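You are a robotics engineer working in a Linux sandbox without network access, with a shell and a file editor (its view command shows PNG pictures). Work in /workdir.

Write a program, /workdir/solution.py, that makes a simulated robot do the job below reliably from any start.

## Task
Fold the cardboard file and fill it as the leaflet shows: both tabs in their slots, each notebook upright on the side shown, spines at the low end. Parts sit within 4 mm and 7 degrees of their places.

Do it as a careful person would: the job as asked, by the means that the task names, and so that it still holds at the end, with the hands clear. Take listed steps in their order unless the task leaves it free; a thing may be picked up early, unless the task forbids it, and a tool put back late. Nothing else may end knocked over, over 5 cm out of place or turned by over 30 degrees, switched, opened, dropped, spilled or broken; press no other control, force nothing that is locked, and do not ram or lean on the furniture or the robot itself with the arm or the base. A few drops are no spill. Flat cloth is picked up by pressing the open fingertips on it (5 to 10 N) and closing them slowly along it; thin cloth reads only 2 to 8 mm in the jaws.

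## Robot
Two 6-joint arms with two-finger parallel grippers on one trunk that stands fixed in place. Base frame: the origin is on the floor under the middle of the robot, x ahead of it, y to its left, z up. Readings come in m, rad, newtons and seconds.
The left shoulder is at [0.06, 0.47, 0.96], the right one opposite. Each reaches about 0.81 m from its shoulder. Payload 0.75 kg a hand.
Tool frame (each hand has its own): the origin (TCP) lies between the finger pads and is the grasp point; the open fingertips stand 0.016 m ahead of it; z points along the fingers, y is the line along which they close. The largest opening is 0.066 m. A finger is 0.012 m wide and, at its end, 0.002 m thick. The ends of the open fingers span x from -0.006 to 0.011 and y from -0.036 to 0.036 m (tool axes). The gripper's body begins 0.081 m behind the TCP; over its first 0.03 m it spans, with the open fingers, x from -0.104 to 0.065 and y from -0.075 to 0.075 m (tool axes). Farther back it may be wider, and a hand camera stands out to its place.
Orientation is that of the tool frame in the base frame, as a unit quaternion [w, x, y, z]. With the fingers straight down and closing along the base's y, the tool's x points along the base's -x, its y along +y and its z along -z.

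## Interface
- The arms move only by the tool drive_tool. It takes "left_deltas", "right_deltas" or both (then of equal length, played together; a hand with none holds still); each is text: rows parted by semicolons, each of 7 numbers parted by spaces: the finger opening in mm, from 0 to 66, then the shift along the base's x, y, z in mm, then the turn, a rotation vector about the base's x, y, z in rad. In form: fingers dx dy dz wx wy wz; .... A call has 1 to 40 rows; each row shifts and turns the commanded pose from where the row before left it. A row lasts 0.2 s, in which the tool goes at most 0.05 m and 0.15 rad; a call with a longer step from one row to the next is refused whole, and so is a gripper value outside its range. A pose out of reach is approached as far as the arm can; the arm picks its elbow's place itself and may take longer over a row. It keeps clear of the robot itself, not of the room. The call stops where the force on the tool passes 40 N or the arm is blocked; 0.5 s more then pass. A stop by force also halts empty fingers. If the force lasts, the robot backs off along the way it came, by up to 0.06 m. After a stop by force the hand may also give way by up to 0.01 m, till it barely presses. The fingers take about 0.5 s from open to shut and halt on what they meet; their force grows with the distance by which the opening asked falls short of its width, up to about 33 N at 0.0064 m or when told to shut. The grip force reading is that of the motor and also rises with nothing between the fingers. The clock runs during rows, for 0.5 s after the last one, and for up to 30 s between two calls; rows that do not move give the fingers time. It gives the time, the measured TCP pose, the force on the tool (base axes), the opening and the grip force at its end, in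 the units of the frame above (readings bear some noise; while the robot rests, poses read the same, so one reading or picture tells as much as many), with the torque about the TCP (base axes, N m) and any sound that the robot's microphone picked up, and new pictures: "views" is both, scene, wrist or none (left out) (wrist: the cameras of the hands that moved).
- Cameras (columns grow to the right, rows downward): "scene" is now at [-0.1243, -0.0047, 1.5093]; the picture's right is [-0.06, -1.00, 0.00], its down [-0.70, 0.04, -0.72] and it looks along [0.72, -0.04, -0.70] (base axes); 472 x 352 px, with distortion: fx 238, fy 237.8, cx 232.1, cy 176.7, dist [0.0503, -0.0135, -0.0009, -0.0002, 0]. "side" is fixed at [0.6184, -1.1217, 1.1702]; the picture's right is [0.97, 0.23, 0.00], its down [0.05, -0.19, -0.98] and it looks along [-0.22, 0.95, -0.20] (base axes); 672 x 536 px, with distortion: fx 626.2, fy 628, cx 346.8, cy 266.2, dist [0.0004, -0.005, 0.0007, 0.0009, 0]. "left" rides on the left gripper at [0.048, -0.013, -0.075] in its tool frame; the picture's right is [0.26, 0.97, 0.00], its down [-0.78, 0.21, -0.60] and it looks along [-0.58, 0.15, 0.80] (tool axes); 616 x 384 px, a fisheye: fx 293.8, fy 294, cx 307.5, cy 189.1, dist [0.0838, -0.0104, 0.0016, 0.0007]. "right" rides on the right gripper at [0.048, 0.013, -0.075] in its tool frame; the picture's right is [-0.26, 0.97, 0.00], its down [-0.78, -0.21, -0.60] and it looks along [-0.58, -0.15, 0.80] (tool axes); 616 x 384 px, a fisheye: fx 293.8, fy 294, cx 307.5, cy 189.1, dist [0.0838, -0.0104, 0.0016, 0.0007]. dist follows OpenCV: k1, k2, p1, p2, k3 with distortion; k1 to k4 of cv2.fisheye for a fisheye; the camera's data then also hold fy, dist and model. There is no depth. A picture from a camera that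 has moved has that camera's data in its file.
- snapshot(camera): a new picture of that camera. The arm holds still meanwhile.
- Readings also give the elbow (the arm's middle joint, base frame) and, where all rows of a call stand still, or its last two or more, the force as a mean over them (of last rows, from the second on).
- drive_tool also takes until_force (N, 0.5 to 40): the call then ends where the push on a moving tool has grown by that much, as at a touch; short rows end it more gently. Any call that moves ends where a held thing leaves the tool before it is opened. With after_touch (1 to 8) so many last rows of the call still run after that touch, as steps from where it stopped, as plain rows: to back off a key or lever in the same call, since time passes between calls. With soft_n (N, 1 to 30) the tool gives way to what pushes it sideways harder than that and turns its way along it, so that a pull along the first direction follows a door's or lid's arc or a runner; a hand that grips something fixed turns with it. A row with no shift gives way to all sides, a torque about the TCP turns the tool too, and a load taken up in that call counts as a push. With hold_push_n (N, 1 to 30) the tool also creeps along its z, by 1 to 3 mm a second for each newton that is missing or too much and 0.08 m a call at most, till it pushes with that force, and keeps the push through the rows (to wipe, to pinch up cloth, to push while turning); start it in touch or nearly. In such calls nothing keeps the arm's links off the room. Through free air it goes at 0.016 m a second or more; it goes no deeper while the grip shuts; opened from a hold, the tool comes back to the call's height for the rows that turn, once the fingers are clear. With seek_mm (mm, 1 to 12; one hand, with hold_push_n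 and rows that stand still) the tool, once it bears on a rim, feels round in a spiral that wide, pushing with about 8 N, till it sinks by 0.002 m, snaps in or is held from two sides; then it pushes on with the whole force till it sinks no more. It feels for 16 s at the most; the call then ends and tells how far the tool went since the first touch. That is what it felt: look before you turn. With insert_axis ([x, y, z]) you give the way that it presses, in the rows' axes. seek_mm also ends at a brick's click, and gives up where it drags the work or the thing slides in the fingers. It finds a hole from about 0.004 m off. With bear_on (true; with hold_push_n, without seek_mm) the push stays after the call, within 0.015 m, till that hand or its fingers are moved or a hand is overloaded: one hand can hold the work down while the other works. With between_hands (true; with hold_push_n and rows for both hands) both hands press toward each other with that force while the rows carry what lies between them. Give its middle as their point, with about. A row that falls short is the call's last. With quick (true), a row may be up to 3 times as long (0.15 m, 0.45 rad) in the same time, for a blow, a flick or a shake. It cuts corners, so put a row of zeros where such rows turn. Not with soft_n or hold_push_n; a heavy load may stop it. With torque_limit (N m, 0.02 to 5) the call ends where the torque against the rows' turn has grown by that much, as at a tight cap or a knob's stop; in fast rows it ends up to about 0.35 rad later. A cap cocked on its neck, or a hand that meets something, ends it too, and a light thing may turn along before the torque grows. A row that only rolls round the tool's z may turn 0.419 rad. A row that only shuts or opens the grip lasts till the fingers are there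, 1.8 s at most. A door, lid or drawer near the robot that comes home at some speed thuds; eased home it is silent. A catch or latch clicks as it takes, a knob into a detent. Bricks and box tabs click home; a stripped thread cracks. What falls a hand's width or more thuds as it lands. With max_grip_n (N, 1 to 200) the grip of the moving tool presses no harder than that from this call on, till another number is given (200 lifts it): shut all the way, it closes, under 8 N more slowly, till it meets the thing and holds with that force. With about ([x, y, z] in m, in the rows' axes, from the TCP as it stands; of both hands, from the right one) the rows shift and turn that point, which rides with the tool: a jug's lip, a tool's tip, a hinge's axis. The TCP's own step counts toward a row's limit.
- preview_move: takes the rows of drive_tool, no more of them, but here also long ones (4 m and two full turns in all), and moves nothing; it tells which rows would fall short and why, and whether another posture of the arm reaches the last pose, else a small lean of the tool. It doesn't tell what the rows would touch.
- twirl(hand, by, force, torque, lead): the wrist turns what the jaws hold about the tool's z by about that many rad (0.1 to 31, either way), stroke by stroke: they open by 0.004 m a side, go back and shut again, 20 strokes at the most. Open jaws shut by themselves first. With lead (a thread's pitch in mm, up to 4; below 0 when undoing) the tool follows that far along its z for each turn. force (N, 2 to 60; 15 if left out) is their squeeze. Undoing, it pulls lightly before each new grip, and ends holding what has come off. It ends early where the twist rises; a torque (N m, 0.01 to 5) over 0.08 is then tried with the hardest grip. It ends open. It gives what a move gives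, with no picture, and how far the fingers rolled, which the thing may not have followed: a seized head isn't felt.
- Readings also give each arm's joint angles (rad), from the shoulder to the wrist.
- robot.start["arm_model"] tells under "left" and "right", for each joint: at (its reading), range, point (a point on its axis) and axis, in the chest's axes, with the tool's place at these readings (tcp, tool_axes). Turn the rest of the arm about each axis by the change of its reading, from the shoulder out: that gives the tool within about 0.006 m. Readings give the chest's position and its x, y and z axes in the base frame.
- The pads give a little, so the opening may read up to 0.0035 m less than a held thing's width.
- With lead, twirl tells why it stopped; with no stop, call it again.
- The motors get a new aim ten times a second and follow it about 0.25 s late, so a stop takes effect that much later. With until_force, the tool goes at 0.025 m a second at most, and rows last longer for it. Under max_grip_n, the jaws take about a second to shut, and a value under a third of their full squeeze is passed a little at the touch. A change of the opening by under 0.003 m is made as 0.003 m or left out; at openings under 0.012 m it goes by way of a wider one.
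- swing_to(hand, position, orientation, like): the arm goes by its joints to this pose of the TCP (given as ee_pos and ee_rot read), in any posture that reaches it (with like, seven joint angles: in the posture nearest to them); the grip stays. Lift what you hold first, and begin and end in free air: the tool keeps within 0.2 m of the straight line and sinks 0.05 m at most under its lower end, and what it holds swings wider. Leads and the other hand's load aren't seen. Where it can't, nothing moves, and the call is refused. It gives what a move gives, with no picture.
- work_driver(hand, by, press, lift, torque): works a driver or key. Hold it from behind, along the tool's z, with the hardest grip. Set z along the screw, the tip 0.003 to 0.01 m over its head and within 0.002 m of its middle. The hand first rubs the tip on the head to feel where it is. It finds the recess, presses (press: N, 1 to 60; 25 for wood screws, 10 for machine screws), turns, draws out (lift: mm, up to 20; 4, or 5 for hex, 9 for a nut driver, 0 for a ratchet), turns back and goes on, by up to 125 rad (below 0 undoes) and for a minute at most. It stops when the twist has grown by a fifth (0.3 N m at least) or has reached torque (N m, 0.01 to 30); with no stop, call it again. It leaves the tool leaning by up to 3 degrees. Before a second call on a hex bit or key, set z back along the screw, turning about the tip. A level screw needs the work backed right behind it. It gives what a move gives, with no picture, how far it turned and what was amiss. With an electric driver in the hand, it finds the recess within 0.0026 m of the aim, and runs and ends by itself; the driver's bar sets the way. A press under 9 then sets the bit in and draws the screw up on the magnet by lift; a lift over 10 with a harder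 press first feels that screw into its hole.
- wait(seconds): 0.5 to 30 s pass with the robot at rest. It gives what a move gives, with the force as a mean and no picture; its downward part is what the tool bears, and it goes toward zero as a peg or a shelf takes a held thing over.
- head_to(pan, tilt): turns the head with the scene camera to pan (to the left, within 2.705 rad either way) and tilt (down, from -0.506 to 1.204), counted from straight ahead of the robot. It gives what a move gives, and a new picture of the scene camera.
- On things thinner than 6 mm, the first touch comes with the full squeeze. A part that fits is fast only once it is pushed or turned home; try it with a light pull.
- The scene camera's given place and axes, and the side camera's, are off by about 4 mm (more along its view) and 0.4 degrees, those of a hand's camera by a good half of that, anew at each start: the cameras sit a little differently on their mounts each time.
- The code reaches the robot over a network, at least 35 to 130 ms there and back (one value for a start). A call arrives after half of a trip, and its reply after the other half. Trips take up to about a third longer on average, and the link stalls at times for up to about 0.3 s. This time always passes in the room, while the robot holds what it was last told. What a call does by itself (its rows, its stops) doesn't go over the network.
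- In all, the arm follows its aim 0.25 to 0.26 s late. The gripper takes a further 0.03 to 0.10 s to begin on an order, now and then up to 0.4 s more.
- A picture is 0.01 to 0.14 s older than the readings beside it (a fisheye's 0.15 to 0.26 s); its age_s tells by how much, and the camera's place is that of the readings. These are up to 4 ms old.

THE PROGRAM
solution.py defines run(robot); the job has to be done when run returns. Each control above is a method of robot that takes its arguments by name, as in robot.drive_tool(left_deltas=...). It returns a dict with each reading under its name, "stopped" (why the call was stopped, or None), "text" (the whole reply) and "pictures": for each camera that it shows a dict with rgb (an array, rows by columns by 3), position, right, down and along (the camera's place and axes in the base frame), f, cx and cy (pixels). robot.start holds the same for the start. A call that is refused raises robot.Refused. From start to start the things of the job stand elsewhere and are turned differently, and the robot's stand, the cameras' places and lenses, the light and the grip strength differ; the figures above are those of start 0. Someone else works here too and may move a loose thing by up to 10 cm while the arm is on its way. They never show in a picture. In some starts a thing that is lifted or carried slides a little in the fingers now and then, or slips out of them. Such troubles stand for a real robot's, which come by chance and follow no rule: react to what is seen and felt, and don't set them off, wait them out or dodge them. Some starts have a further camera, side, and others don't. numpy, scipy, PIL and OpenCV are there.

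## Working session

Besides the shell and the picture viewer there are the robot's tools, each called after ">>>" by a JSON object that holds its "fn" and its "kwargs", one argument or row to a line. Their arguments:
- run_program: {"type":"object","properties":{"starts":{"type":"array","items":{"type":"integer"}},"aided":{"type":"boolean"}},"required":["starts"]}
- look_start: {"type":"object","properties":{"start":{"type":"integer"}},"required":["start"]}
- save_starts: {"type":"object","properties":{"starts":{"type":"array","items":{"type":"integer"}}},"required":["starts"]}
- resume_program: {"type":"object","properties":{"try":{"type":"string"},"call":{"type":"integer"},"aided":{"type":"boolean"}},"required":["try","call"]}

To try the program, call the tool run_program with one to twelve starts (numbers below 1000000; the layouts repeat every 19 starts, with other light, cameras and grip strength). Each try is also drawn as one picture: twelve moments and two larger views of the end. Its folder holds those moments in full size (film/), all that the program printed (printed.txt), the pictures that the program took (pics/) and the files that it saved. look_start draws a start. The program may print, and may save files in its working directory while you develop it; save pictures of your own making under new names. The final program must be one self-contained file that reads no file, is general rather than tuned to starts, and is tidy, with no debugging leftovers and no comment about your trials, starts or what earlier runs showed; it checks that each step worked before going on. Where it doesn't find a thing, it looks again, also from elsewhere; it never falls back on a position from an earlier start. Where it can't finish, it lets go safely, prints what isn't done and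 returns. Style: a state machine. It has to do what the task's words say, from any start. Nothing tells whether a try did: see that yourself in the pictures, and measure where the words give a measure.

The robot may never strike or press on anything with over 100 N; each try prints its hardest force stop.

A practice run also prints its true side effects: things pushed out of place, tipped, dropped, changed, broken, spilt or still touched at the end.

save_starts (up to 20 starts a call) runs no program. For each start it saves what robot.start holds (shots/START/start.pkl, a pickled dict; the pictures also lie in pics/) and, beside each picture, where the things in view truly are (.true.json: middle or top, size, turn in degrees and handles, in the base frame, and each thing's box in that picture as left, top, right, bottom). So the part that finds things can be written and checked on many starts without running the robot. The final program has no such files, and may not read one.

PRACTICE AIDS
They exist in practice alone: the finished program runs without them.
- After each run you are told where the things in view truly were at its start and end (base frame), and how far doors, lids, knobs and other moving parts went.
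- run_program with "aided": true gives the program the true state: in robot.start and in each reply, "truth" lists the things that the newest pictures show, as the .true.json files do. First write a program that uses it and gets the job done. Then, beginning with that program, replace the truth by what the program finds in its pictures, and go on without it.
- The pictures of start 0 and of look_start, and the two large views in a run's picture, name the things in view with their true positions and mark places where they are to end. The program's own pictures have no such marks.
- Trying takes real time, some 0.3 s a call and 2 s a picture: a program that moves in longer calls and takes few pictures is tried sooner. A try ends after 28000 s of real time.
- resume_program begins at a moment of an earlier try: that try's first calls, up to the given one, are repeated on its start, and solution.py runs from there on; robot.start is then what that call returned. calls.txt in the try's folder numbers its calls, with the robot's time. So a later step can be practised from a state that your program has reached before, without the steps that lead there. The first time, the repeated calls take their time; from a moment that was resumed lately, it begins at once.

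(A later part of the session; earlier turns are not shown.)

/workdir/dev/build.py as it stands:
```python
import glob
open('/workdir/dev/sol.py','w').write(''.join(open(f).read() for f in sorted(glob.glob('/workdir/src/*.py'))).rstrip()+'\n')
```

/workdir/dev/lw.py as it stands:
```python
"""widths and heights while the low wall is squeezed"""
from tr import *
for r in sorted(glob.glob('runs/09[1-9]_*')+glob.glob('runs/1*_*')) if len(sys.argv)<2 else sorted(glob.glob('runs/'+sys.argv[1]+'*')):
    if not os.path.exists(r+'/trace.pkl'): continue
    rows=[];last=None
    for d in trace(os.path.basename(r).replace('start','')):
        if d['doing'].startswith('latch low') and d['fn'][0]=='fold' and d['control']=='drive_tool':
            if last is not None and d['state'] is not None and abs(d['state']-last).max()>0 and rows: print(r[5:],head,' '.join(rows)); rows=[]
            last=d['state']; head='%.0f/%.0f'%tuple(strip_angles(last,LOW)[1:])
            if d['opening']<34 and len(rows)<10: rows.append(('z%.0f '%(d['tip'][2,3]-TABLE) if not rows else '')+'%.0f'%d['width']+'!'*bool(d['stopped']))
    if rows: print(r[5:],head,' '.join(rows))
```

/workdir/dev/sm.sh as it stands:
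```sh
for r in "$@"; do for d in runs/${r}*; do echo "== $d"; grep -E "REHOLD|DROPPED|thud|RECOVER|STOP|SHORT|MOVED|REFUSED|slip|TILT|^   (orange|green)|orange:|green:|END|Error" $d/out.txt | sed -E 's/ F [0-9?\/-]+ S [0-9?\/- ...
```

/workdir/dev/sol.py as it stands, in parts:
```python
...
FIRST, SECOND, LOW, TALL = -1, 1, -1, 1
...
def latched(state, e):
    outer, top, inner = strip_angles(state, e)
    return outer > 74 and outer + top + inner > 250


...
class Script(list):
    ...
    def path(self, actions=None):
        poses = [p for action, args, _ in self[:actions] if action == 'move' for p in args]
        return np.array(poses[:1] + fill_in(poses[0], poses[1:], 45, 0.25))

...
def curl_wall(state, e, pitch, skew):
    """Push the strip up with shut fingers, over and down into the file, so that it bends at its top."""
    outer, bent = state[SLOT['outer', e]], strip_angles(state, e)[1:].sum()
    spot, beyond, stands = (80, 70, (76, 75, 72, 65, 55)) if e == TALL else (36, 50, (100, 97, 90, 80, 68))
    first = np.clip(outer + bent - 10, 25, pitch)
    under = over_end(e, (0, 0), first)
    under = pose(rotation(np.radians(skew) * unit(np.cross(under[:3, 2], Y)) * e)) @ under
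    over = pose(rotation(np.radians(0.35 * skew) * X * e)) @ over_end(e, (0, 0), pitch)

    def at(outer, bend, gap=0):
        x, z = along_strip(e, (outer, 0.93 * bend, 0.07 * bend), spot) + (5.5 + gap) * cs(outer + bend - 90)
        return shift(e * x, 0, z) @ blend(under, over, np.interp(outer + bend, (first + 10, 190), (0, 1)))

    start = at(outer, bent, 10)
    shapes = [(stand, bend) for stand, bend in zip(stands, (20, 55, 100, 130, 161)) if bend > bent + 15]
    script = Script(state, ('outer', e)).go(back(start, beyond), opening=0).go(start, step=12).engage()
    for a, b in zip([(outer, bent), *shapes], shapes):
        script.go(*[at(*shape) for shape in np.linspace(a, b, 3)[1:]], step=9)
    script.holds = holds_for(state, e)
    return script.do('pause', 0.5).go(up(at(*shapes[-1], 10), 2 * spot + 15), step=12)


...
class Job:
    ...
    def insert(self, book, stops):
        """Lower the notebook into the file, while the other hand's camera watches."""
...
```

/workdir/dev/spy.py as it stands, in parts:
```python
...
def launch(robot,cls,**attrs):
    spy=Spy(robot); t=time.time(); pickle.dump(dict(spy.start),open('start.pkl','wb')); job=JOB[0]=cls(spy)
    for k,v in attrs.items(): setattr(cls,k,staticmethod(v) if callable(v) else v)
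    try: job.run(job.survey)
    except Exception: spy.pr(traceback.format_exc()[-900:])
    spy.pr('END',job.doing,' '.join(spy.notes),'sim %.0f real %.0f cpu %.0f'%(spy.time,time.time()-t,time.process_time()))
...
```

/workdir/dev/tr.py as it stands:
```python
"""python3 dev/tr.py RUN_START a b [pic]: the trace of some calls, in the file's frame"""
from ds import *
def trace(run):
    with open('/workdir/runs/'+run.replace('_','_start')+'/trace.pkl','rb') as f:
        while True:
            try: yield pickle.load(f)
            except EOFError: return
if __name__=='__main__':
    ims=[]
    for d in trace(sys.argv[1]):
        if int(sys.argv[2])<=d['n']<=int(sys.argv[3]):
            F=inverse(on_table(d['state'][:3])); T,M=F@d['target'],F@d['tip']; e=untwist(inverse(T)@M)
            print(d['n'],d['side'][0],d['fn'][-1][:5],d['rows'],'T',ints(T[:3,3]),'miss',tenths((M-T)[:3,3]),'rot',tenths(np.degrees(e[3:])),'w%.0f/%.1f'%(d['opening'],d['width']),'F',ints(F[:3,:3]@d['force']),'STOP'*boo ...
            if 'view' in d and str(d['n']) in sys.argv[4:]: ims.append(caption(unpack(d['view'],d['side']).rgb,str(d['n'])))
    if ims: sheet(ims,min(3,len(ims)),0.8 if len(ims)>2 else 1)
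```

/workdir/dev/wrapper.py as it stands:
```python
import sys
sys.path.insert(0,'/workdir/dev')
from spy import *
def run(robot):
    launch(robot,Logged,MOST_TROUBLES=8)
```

```bash
cd /workdir; sed -i 's/else (36, 50, (100, 97, 90, 80, 68))/else (24, 50, (100, 97, 90, 80, 68))/' dev/sol.py; grep -n "else (24, 50" dev/sol.py; cat > solution.py <<'E'
import sys
sys.path.insert(0,'/workdir/dev')
from spy import *
def run(robot):
    launch(robot,Logged,MOST_TROUBLES=5,stop_at=lambda s,n: latched(s.state,LOW) or s.tries['latch the low wall']>2)
E
```

```text
1430:    spot, beyond, stands = (80, 70, (76, 75, 72, 65, 55)) if e == TALL else (24, 50, (100, 97, 90, 80, 68))
```

>>> {"fn": "run_program", "kwargs": {
  "starts": [309,265,261,244],
  "aided": true
}}

```text
start 309: the program ran to its end; ended at 884 s after 482 calls; force stops 0; side effects: none; picture: runs/104_start309/film.png
truly, at the start (base frame, m): cardboard file middle [0.419, 0.108, 0.741], turned -96.0 degrees; orange notebook middle [0.377, -0.295, 0.842], turned -5.0 degrees; green notebook middle [0.371, -0.367, 0.855], turned -5.0 degrees; cardboard file first side middle [0.337, 0.104, 0.741], turned to -0.0 degrees (shut 90.0, open 0.0); cardboard file first side tall ear middle [0.319, 0.01, 0.741], turned to 0.0 degrees (shut 90.0, open 0.0); notebook rack middle [0.374, -0.331, 0.775], turned -95.0 degrees; cardboard file tall outer wall middle [0.403, -0.049, 0.741], turned to 0.0 degrees (shut 90.0, open 0.0); cardboard file first side low ear middle [0.372, 0.22, 0.741], turned to 0.0 degrees (shut 90.0, open 0.0); cardboard file second side middle [0.499, 0.088, 0.741], turned to -0.0 degrees (shut 90.0, open 0.0); cardboard file second side tall ear middle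 [0.498, -0.008, 0.741], turned to 0.0 degrees (shut 90.0, open 0.0); cardboard file low outer wall middle [0.432, 0.234, 0.741], turned to 0.0 degrees (shut 90.0, open 0.0); cardboard file second side low ear middle [0.488, 0.209, 0.741], turned to 0.0 degrees (shut 90.0, open 0.0); cardboard file tall wall top middle [0.397, -0.113, 0.741], turned to -0.0 degrees (shut 90.0, open 0.0); cardboard file low wall top middle [0.435, 0.266, 0.741], turned to -0.0 degrees (shut 90.0, open 0.0); cardboard file low inner wall middle [0.438, 0.297, 0.741], turned to -0.0 degrees (shut 90.0, open 0.0); cardboard file tall inner wall middle [0.391, -0.175, 0.741], turned to -0.0 degrees (shut 90.0, open 0.0)
truly, at the end (base frame, m): cardboard file middle [0.473, 0.084, 0.741], turned -117.0 degrees; orange notebook middle [0.377, -0.295, 0.842], turned -5.0 degrees; green notebook middle [0.371, -0.367, 0.855], turned -5.0 degrees; cardboard file low wall top middle [0.517, 0.171, 0.8], turned to 84.9 degrees (shut 90.0, open 0.0); cardboard file first side low ear middle [0.481, 0.186, 0.771], turned to 85.9 degrees (shut 90.0, open 0.0); cardboard file low inner wall middle [0.514, 0.166, 0.772], turned to 94.4 degrees (shut 90.0, open 0.0); cardboard file low outer wall middle [0.518, 0.172, 0.771], turned to 86.1 degrees (shut 90.0, open 0.0); cardboard file second side low ear middle [0.55, 0.151, 0.771], turned to 85.9 degrees (shut 90.0, open 0.0); cardboard file first side middle [0.412, 0.102, 0.78], turned to 51.0 degrees (shut 90.0, open 0.0); cardboard file second side middle [0.524, 0.045, 0.78], turned to 51.0 degrees (shut 90.0, open 0.0); cardboard file first side tall ear middle [0.374, 0.019, 0.794], turned to 53.2 degrees (shut 90.0, open 0.0); cardboard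 file second side tall ear middle [0.48, -0.033, 0.794], turned to 60.6 degrees (shut 90.0, open 0.0); cardboard file tall outer wall middle [0.407, -0.048, 0.776], turned to 34.6 degrees (shut 90.0, open 0.0); file leaflet middle [0.715, 0.017, 0.873], turned -100.0 degrees; cardboard file tall wall top middle [0.383, -0.095, 0.812], turned to 0.5 degrees (shut 90.0, open 0.0); notebook rack middle [0.374, -0.331, 0.775], turned -95.0 degrees
truly, parts that move: cardboard file first side turns from 90 (shut) to 0 (open) degrees: -0 at the start, -0 to 121.7 on the way, 51 at the end; cardboard file first side tall ear turns from 90 (shut) to 0 (open) degrees: 0 at the start, -3.8 to 117 on the way, 53.2 at the end; cardboard file tall outer wall turns from 90 (shut) to 0 (open) degrees: 0 at the start, -1.3 to 89.2 on the way, 34.6 at the end; cardboard file first side low ear turns from 90 (shut) to 0 (open) degrees: 0 at the start, 0 to 119.5 on the way, 85.9 at the end; cardboard file second side turns from 90 (shut) to 0 (open) degrees: -0 at the start, -0 to 122.5 on the way, 51 at the end; cardboard file second side tall ear turns from 90 (shut) to 0 (open) degrees: 0 at the start, 0 to 114.7 on the way, 60.6 at the end; cardboard file low outer wall turns from 90 (shut) to 0 (open) degrees: 0 at the start, -3.6 to 101 on the way, 86.1 at the end; cardboard file second side low ear turns from 90 (shut) to 0 (open) degrees: 0 at the start, 0 to 116 on the way, 85.9 at the end

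start 265: the program ran to its end; ended at 1048 s after 557 calls; force stops 0; side effects: none; picture: runs/104_start265/film.png
truly, at the start (base frame, m): cardboard file middle [0.414, 0.311, 0.741], turned -117.0 degrees; orange notebook middle [0.367, -0.15, 0.842], turned 11.0 degrees; green notebook middle [0.381, -0.221, 0.855], turned 11.0 degrees; cardboard file tall outer wall middle [0.341, 0.171, 0.741], turned to 0.0 degrees (shut 90.0, open 0.0); cardboard file first side tall ear middle [0.285, 0.257, 0.741], turned to 0.0 degrees (shut 90.0, open 0.0); cardboard file second side tall ear middle [0.444, 0.175, 0.741], turned to 0.0 degrees (shut 90.0, open 0.0); cardboard file tall wall top middle [0.312, 0.115, 0.741], turned to -0.0 degrees (shut 90.0, open 0.0); cardboard file first side middle [0.337, 0.339, 0.741], turned to -0.0 degrees (shut 90.0, open 0.0); cardboard file second side middle [0.481, 0.263, 0.741], turned to -0.0 degrees (shut 90.0, open 0.0); cardboard file tall inner wall middle [0.283, 0.059, 0.741], turned to -0.0 degrees (shut 90.0, open 0.0); notebook rack middle [0.374, -0.186, 0.775], turned -79.0 degrees; cardboard file first side low ear middle [0.412, 0.433, 0.741], turned to 0.0 degrees (shut 90.0, open 0.0); cardboard file second side low ear middle [0.516, 0.38, 0.741], turned to 0.0 degrees (shut 90.0, open 0.0); cardboard file low outer wall middle [0.473, 0.424, 0.741], turned to 0.0 degrees (shut 90.0, open 0.0); file leaflet middle [0.681, 0.223, 0.873], turned -83.0 degrees; cardboard file low wall top middle [0.488, 0.452, 0.741], turned to -0.0 degrees (shut 90.0, open 0.0)
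truly, at the end (base frame, m): cardboard file middle [0.44, 0.178, 0.741], turned -108.0 degrees; orange notebook middle [0.367, -0.15, 0.842], turned 11.0 degrees; green notebook middle [0.381, -0.221, 0.855], turned 11.0 degrees; cardboard file low wall top middle [0.47, 0.27, 0.8], turned to 85.1 degrees (shut 90.0, open 0.0); cardboard file second side low ear middle [0.504, 0.257, 0.771], turned to 86.7 degrees (shut 90.0, open 0.0); cardboard file low inner wall middle [0.468, 0.266, 0.772], turned to 94.2 degrees (shut 90.0, open 0.0); cardboard file low outer wall middle [0.47, 0.272, 0.771], turned to 86.9 degrees (shut 90.0, open 0.0); cardboard file second side middle [0.494, 0.149, 0.782], turned to 54.4 degrees (shut 90.0, open 0.0); cardboard file first side low ear middle [0.434, 0.28, 0.771], turned to 86.7 degrees (shut 90.0, open 0.0); cardboard file first side middle [0.378, 0.186, 0.782], turned to 54.3 degrees (shut 90.0, open 0.0); file leaflet middle [0.681, 0.223, 0.873], turned -83.0 degrees; cardboard file second side tall ear middle [0.462, 0.065, 0.796], turned to 60.2 degrees (shut 90.0, open 0.0); cardboard file first side tall ear middle [0.355, 0.099, 0.796], turned to 56.3 degrees (shut 90.0, open 0.0); cardboard file tall outer wall middle [0.394, 0.038, 0.775], turned to 33.9 degrees (shut 90.0, open 0.0); cardboard file tall wall top middle [0.378, -0.013, 0.811], turned to 0.4 degrees (shut 90.0, open 0.0); cardboard file tall inner wall middle [0.362, -0.061, 0.847], turned to 0.5 degrees (shut 90.0, open 0.0)
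truly, parts that move: cardboard file tall outer wall turns from 90 (shut) to 0 (open) degrees: 0 at the start, -1.1 to 88.7 on the way, 33.9 at the end; cardboard file first side tall ear turns from 90 (shut) to 0 (open) degrees: 0 at the start, -0.7 to 119 on the way, 56.3 at the end; cardboard file second side tall ear turns from 90 (shut) to 0 (open) degrees: 0 at the start, -0.1 to 113.3 on the way, 60.2 at the end; cardboard file tall wall top turns from 90 (shut) to 0 (open) degrees: -0 at the start, -0.3 to 4 on the way, 0.4 at the end; cardboard file first side turns from 90 (shut) to 0 (open) degrees: -0 at the start, -0 to 121.9 on the way, 54.3 at the end; cardboard file second side turns from 90 (shut) to 0 (open) degrees: -0 at the start, -0.1 to 123.8 on the way, 54.4 at the end; cardboard file tall inner wall turns from 90 (shut) to 0 (open) degrees: -0 at the start, -0.3 to 2.7 on the way, 0.5 at the end; cardboard file first side low ear turns from 90 (shut) to 0 (open) degrees: 0 at the start, 0 to 120.1 on the way, 86.7 at the end

start 261: the program ran to its end; ended at 968 s after 528 calls; force stops 1, the hardest at 40 N; side effects: none; picture: runs/104_start261/film.png
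truly, at the start (base frame, m): cardboard file middle [0.361, 0.247, 0.741], turned -67.0 degrees; orange notebook middle [0.625, -0.119, 0.842], turned 39.0 degrees; green notebook middle [0.67, -0.175, 0.855], turned 39.0 degrees; cardboard file first side tall ear middle [0.321, 0.113, 0.741], turned to 0.0 degrees (shut 90.0, open 0.0); cardboard file tall outer wall middle [0.424, 0.102, 0.741], turned to 0.0 degrees (shut 90.0, open 0.0); cardboard file first side middle [0.291, 0.204, 0.741], turned to -0.0 degrees (shut 90.0, open 0.0); cardboard file second side tall ear middle [0.486, 0.184, 0.741], turned to 0.0 degrees (shut 90.0, open 0.0); cardboard file second side middle [0.441, 0.269, 0.741], turned to -0.0 degrees (shut 90.0, open 0.0); cardboard file tall wall top middle [0.449, 0.043, 0.741], turned to -0.0 degrees (shut 90.0, open 0.0); cardboard file first side low ear middle [0.265, 0.322, 0.741], turned to 0.0 degrees (shut 90.0, open 0.0); cardboard file second side low ear middle [0.373, 0.369, 0.741], turned to 0.0 degrees (shut 90.0, open 0.0); cardboard file low outer wall middle [0.311, 0.363, 0.741], turned to 0.0 degrees (shut 90.0, open 0.0); cardboard file tall inner wall middle [0.474, -0.014, 0.741], turned to -0.0 degrees (shut 90.0, open 0.0); cardboard file low wall top middle [0.298, 0.393, 0.741], turned to -0.0 degrees (shut 90.0, open 0.0); cardboard file low inner wall middle [0.286, 0.422, 0.741], turned to -0.0 degrees (shut 90.0, open 0.0); file leaflet middle [0.645, 0.373, 0.873], turned -36.0 degrees
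truly, at the end (base frame, m): cardboard file middle [0.457, 0.072, 0.741], turned -121.0 degrees; orange notebook middle [0.625, -0.119, 0.842], turned 39.0 degrees; green notebook middle [0.67, -0.175, 0.855], turned 39.0 degrees; cardboard file first side middle [0.397, 0.094, 0.781], turned to 51.3 degrees (shut 90.0, open 0.0); cardboard file low wall top middle [0.507, 0.156, 0.8], turned to 86.8 degrees (shut 90.0, open 0.0); cardboard file first side low ear middle [0.472, 0.173, 0.771], turned to 85.9 degrees (shut 90.0, open 0.0); cardboard file low inner wall middle [0.504, 0.152, 0.772], turned to 92.4 degrees (shut 90.0, open 0.0); cardboard file low outer wall middle [0.507, 0.158, 0.771], turned to 86.1 degrees (shut 90.0, open 0.0); cardboard file first side tall ear middle [0.355, 0.016, 0.795], turned to 61.8 degrees (shut 90.0, open 0.0); cardboard file second side low ear middle [0.538, 0.134, 0.771], turned to 85.9 degrees (shut 90.0, open 0.0); cardboard file second side middle [0.505, 0.03, 0.781], turned to 51.4 degrees (shut 90.0, open 0.0); cardboard file second side tall ear middle [0.456, -0.044, 0.795], turned to 61.6 degrees (shut 90.0, open 0.0); cardboard file tall outer wall middle [0.381, -0.054, 0.776], turned to 34.4 degrees (shut 90.0, open 0.0); file leaflet middle [0.645, 0.374, 0.873], turned -35.0 degrees; cardboard file tall wall top middle [0.355, -0.1, 0.812], turned to 0.5 degrees (shut 90.0, open 0.0); cardboard file tall inner wall middle [0.329, -0.144, 0.848], turned to 0.5 degrees (shut 90.0, open 0.0)
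truly, parts that move: cardboard file first side tall ear turns from 90 (shut) to 0 (open) degrees: 0 at the start, 0 to 117.3 on the way, 61.8 at the end; cardboard file tall outer wall turns from 90 (shut) to 0 (open) degrees: 0 at the start, -0.8 to 88.5 on the way, 34.4 at the end; cardboard file first side turns from 90 (shut) to 0 (open) degrees: -0 at the start, -0 to 122.4 on the way, 51.3 at the end; cardboard file second side tall ear turns from 90 (shut) to 0 (open) degrees: 0 at the start, 0 to 116.8 on the way, 61.6 at the end; cardboard file second side turns from 90 (shut) to 0 (open) degrees: -0 at the start, -0.1 to 123.5 on the way, 51.4 at the end; cardboard file tall wall top turns from 90 (shut) to 0 (open) degrees: -0 at the start, -0.3 to 3.6 on the way, 0.5 at the end; cardboard file first side low ear turns from 90 (shut) to 0 (open) degrees: 0 at the start, 0 to 117.1 on the way, 85.9 at the end; cardboard file second side low ear turns from 90 (shut) to 0 (open) degrees: 0 at the start, 0 to 114.2 on the way, 85.9 at the end

start 244: the program ran to its end; ended at 1160 s after 594 calls; force stops 0; side effects: none; picture: runs/104_start244/film.png
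truly, at the start (base frame, m): cardboard file middle [0.359, 0.267, 0.741], turned -39.0 degrees; orange notebook middle [0.581, -0.05, 0.842], turned 62.0 degrees; green notebook middle [0.645, -0.084, 0.855], turned 62.0 degrees; cardboard file first side middle [0.317, 0.196, 0.741], turned to -0.0 degrees (shut 90.0, open 0.0); cardboard file first side tall ear middle [0.386, 0.129, 0.741], turned to 0.0 degrees (shut 90.0, open 0.0); notebook rack middle [0.613, -0.067, 0.775], turned -28.0 degrees; cardboard file first side low ear middle [0.239, 0.288, 0.741], turned to 0.0 degrees (shut 90.0, open 0.0); cardboard file tall outer wall middle [0.482, 0.168, 0.741], turned to 0.0 degrees (shut 90.0, open 0.0); cardboard file low outer wall middle [0.26, 0.346, 0.741], turned to 0.0 degrees (shut 90.0, open 0.0); cardboard file second side middle [0.419, 0.323, 0.741], turned to -0.0 degrees (shut 90.0, open 0.0); cardboard file second side low ear middle [0.312, 0.38, 0.741], turned to 0.0 degrees (shut 90.0, open 0.0); cardboard file tall wall top middle [0.532, 0.128, 0.741], turned to -0.0 degrees (shut 90.0, open 0.0); cardboard file low wall top middle [0.235, 0.366, 0.741], turned to -0.0 degrees (shut 90.0, open 0.0); cardboard file second side tall ear middle [0.499, 0.269, 0.741], turned to 0.0 degrees (shut 90.0, open 0.0); cardboard file tall inner wall middle [0.58, 0.089, 0.741], turned to -0.0 degrees (shut 90.0, open 0.0); cardboard file low inner wall middle [0.21, 0.386, 0.741], turned to -0.0 degrees (shut 90.0, open 0.0)
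truly, at the end (base frame, m): cardboard file middle [0.446, 0.004, 0.741], turned -109.0 degrees; orange notebook middle [0.581, -0.05, 0.842], turned 62.0 degrees; green notebook middle [0.645, -0.084, 0.855], turned 62.0 degrees; cardboard file first side tall ear middle [0.36, -0.072, 0.796], turned to 62.8 degrees (shut 90.0, open 0.0); cardboard file first side middle [0.384, 0.013, 0.782], turned to 54.1 degrees (shut 90.0, open 0.0); cardboard file tall wall top middle [0.38, -0.186, 0.81], turned to 0.4 degrees (shut 90.0, open 0.0); cardboard file tall outer wall middle [0.398, -0.136, 0.775], turned to 33.4 degrees (shut 90.0, open 0.0); cardboard file tall inner wall middle [0.364, -0.235, 0.845], turned to 0.5 degrees (shut 90.0, open 0.0); cardboard file first side low ear middle [0.442, 0.106, 0.771], turned to 86.7 degrees (shut 90.0, open 0.0); cardboard file low wall top middle [0.477, 0.096, 0.8], turned to 84.8 degrees (shut 90.0, open 0.0); cardboard file second side tall ear middle [0.466, -0.109, 0.796], turned to 61.8 degrees (shut 90.0, open 0.0); cardboard file low inner wall middle [0.476, 0.091, 0.772], turned to 94.5 degrees (shut 90.0, open 0.0); cardboard file second side middle [0.5, -0.026, 0.782], turned to 54.1 degrees (shut 90.0, open 0.0); cardboard file low outer wall middle [0.478, 0.098, 0.771], turned to 86.9 degrees (shut 90.0, open 0.0); cardboard file second side low ear middle [0.511, 0.082, 0.771], turned to 86.7 degrees (shut 90.0, open 0.0)
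truly, parts that move: cardboard file first side turns from 90 (shut) to 0 (open) degrees: -0 at the start, -0 to 122.1 on the way, 54.1 at the end; cardboard file first side tall ear turns from 90 (shut) to 0 (open) degrees: 0 at the start, -1.1 to 118.6 on the way, 62.8 at the end; cardboard file first side low ear turns from 90 (shut) to 0 (open) degrees: 0 at the start, 0 to 119 on the way, 86.7 at the end; cardboard file tall outer wall turns from 90 (shut) to 0 (open) degrees: 0 at the start, -1 to 88.3 on the way, 33.4 at the end; cardboard file low outer wall turns from 90 (shut) to 0 (open) degrees: 0 at the start, -4.3 to 99.1 on the way, 86.9 at the end; cardboard file second side turns from 90 (shut) to 0 (open) degrees: -0 at the start, -0 to 121.9 on the way, 54.1 at the end; cardboard file second side low ear turns from 90 (shut) to 0 (open) degrees: 0 at the start, 0 to 114.8 on the way, 86.7 at the end; cardboard file tall wall top turns from 90 (shut) to 0 (open) degrees: -0 at the start, -0.3 to 4 on the way, 0.4 at the end
Trouble: what the hand came for does not look as it did
```

```bash
cd /workdir; sed -i 's/len(rows)<10/len(rows)<22/' dev/lw.py; python3 dev/lw.py 104; grep -E "(curl|latch) low wall|STOP|RECOV" runs/104*/out.txt | sed -E 's/ +/ /g; s/runs\///; s/\/out.txt//' | cut -c1-200
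```

```text
104_start244 66/12 z10 34 27! 28 27 26 26 26 26 26 8 8 8 8 14 8 8 14 14 8 8 14 20
104_start261 65/12 z13 33 28 28 27 27 27 27 27 27 14 14 14 8 13 8 8 14 14 8 8 14 21
104_start265 67/13 z10 33 30 28 27 27 27 27 27 27 8 8 8 8 14 8 8 14 14 9 9 14 20
104_start309 67/11 z11 33 28! 28 28 28 28 28 28 28 15 15 15 9 14 9 9 14 14 9 9 14 20
104_start244: 98 lift first side:5(0.23) @401,175,-79 F 0/29/0 S 0/0/0 L 0/0/0 T 0/0/0 MOVED? RECOVER(what the hand came for does not look as it did)
104_start244: 540 curl low wall:4(0.35) @445,5,-109 F 55/64/63 S 55/62/62 L 53/73/2 T 36/1/1 !liw+11 v4 
104_start244: 594 latch low wall:0(0.35) @447,5,-109 F 54/87/63 S 54/87/62 L 87/85/94 T 33/0/0 v4 slip click
104_start261: 86 slide l 500,140,-30 @502,139,-31 F 0/29/0 S 0/0/0 L 0/0/0 T 0/0/0? STOP the force on the tool passed its limit at 40 N
104_start261: 476 curl low wall:9(0.41) @461,78,-120 F 54/62/62 S 54/62/62 L 54/74/2 T 37/1/1 !liw+11 
104_start261: 528 latch low wall:0(0.39) @463,76,-120 F 51/86/62 S 51/86/62 L 86/87/92 T 34/0/0 click
104_start265: 504 curl low wall:0(0.36) @438,180,-107 F 56/64/57 S 55/63/60 L 54/74/2 T 36/1/1 !liw+11 
104_start265: 557 latch low wall:0(0.39) @440,179,-108 F 54/87/56 S 54/87/60 L 87/85/94 T 34/0/0 !fste+9 click
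104_start309: 430 curl low wall:4(0.49) @482,86,-116 F 55/63/53 S 54/63/61 L 54/74/2 T 36/0/1 !liw+10 
104_start309: 482 latch low wall:0(0.38) @479,80,-117 F 51/86/53 S 51/86/61 L 86/85/94 T 35/0/1 slip click
```

```bash
cd /workdir; python3 dev/build.py; grep -c "else (36, 50" dev/sol.py; cp dev/sol.py dev/final_105.py; cp -r src dev/src_105; cp dev/wrapper.py solution.py; sed -i 's/MOST_TROUBLES=8/MOST_TROUBLES=10/' solution.py
```

```text
1
```

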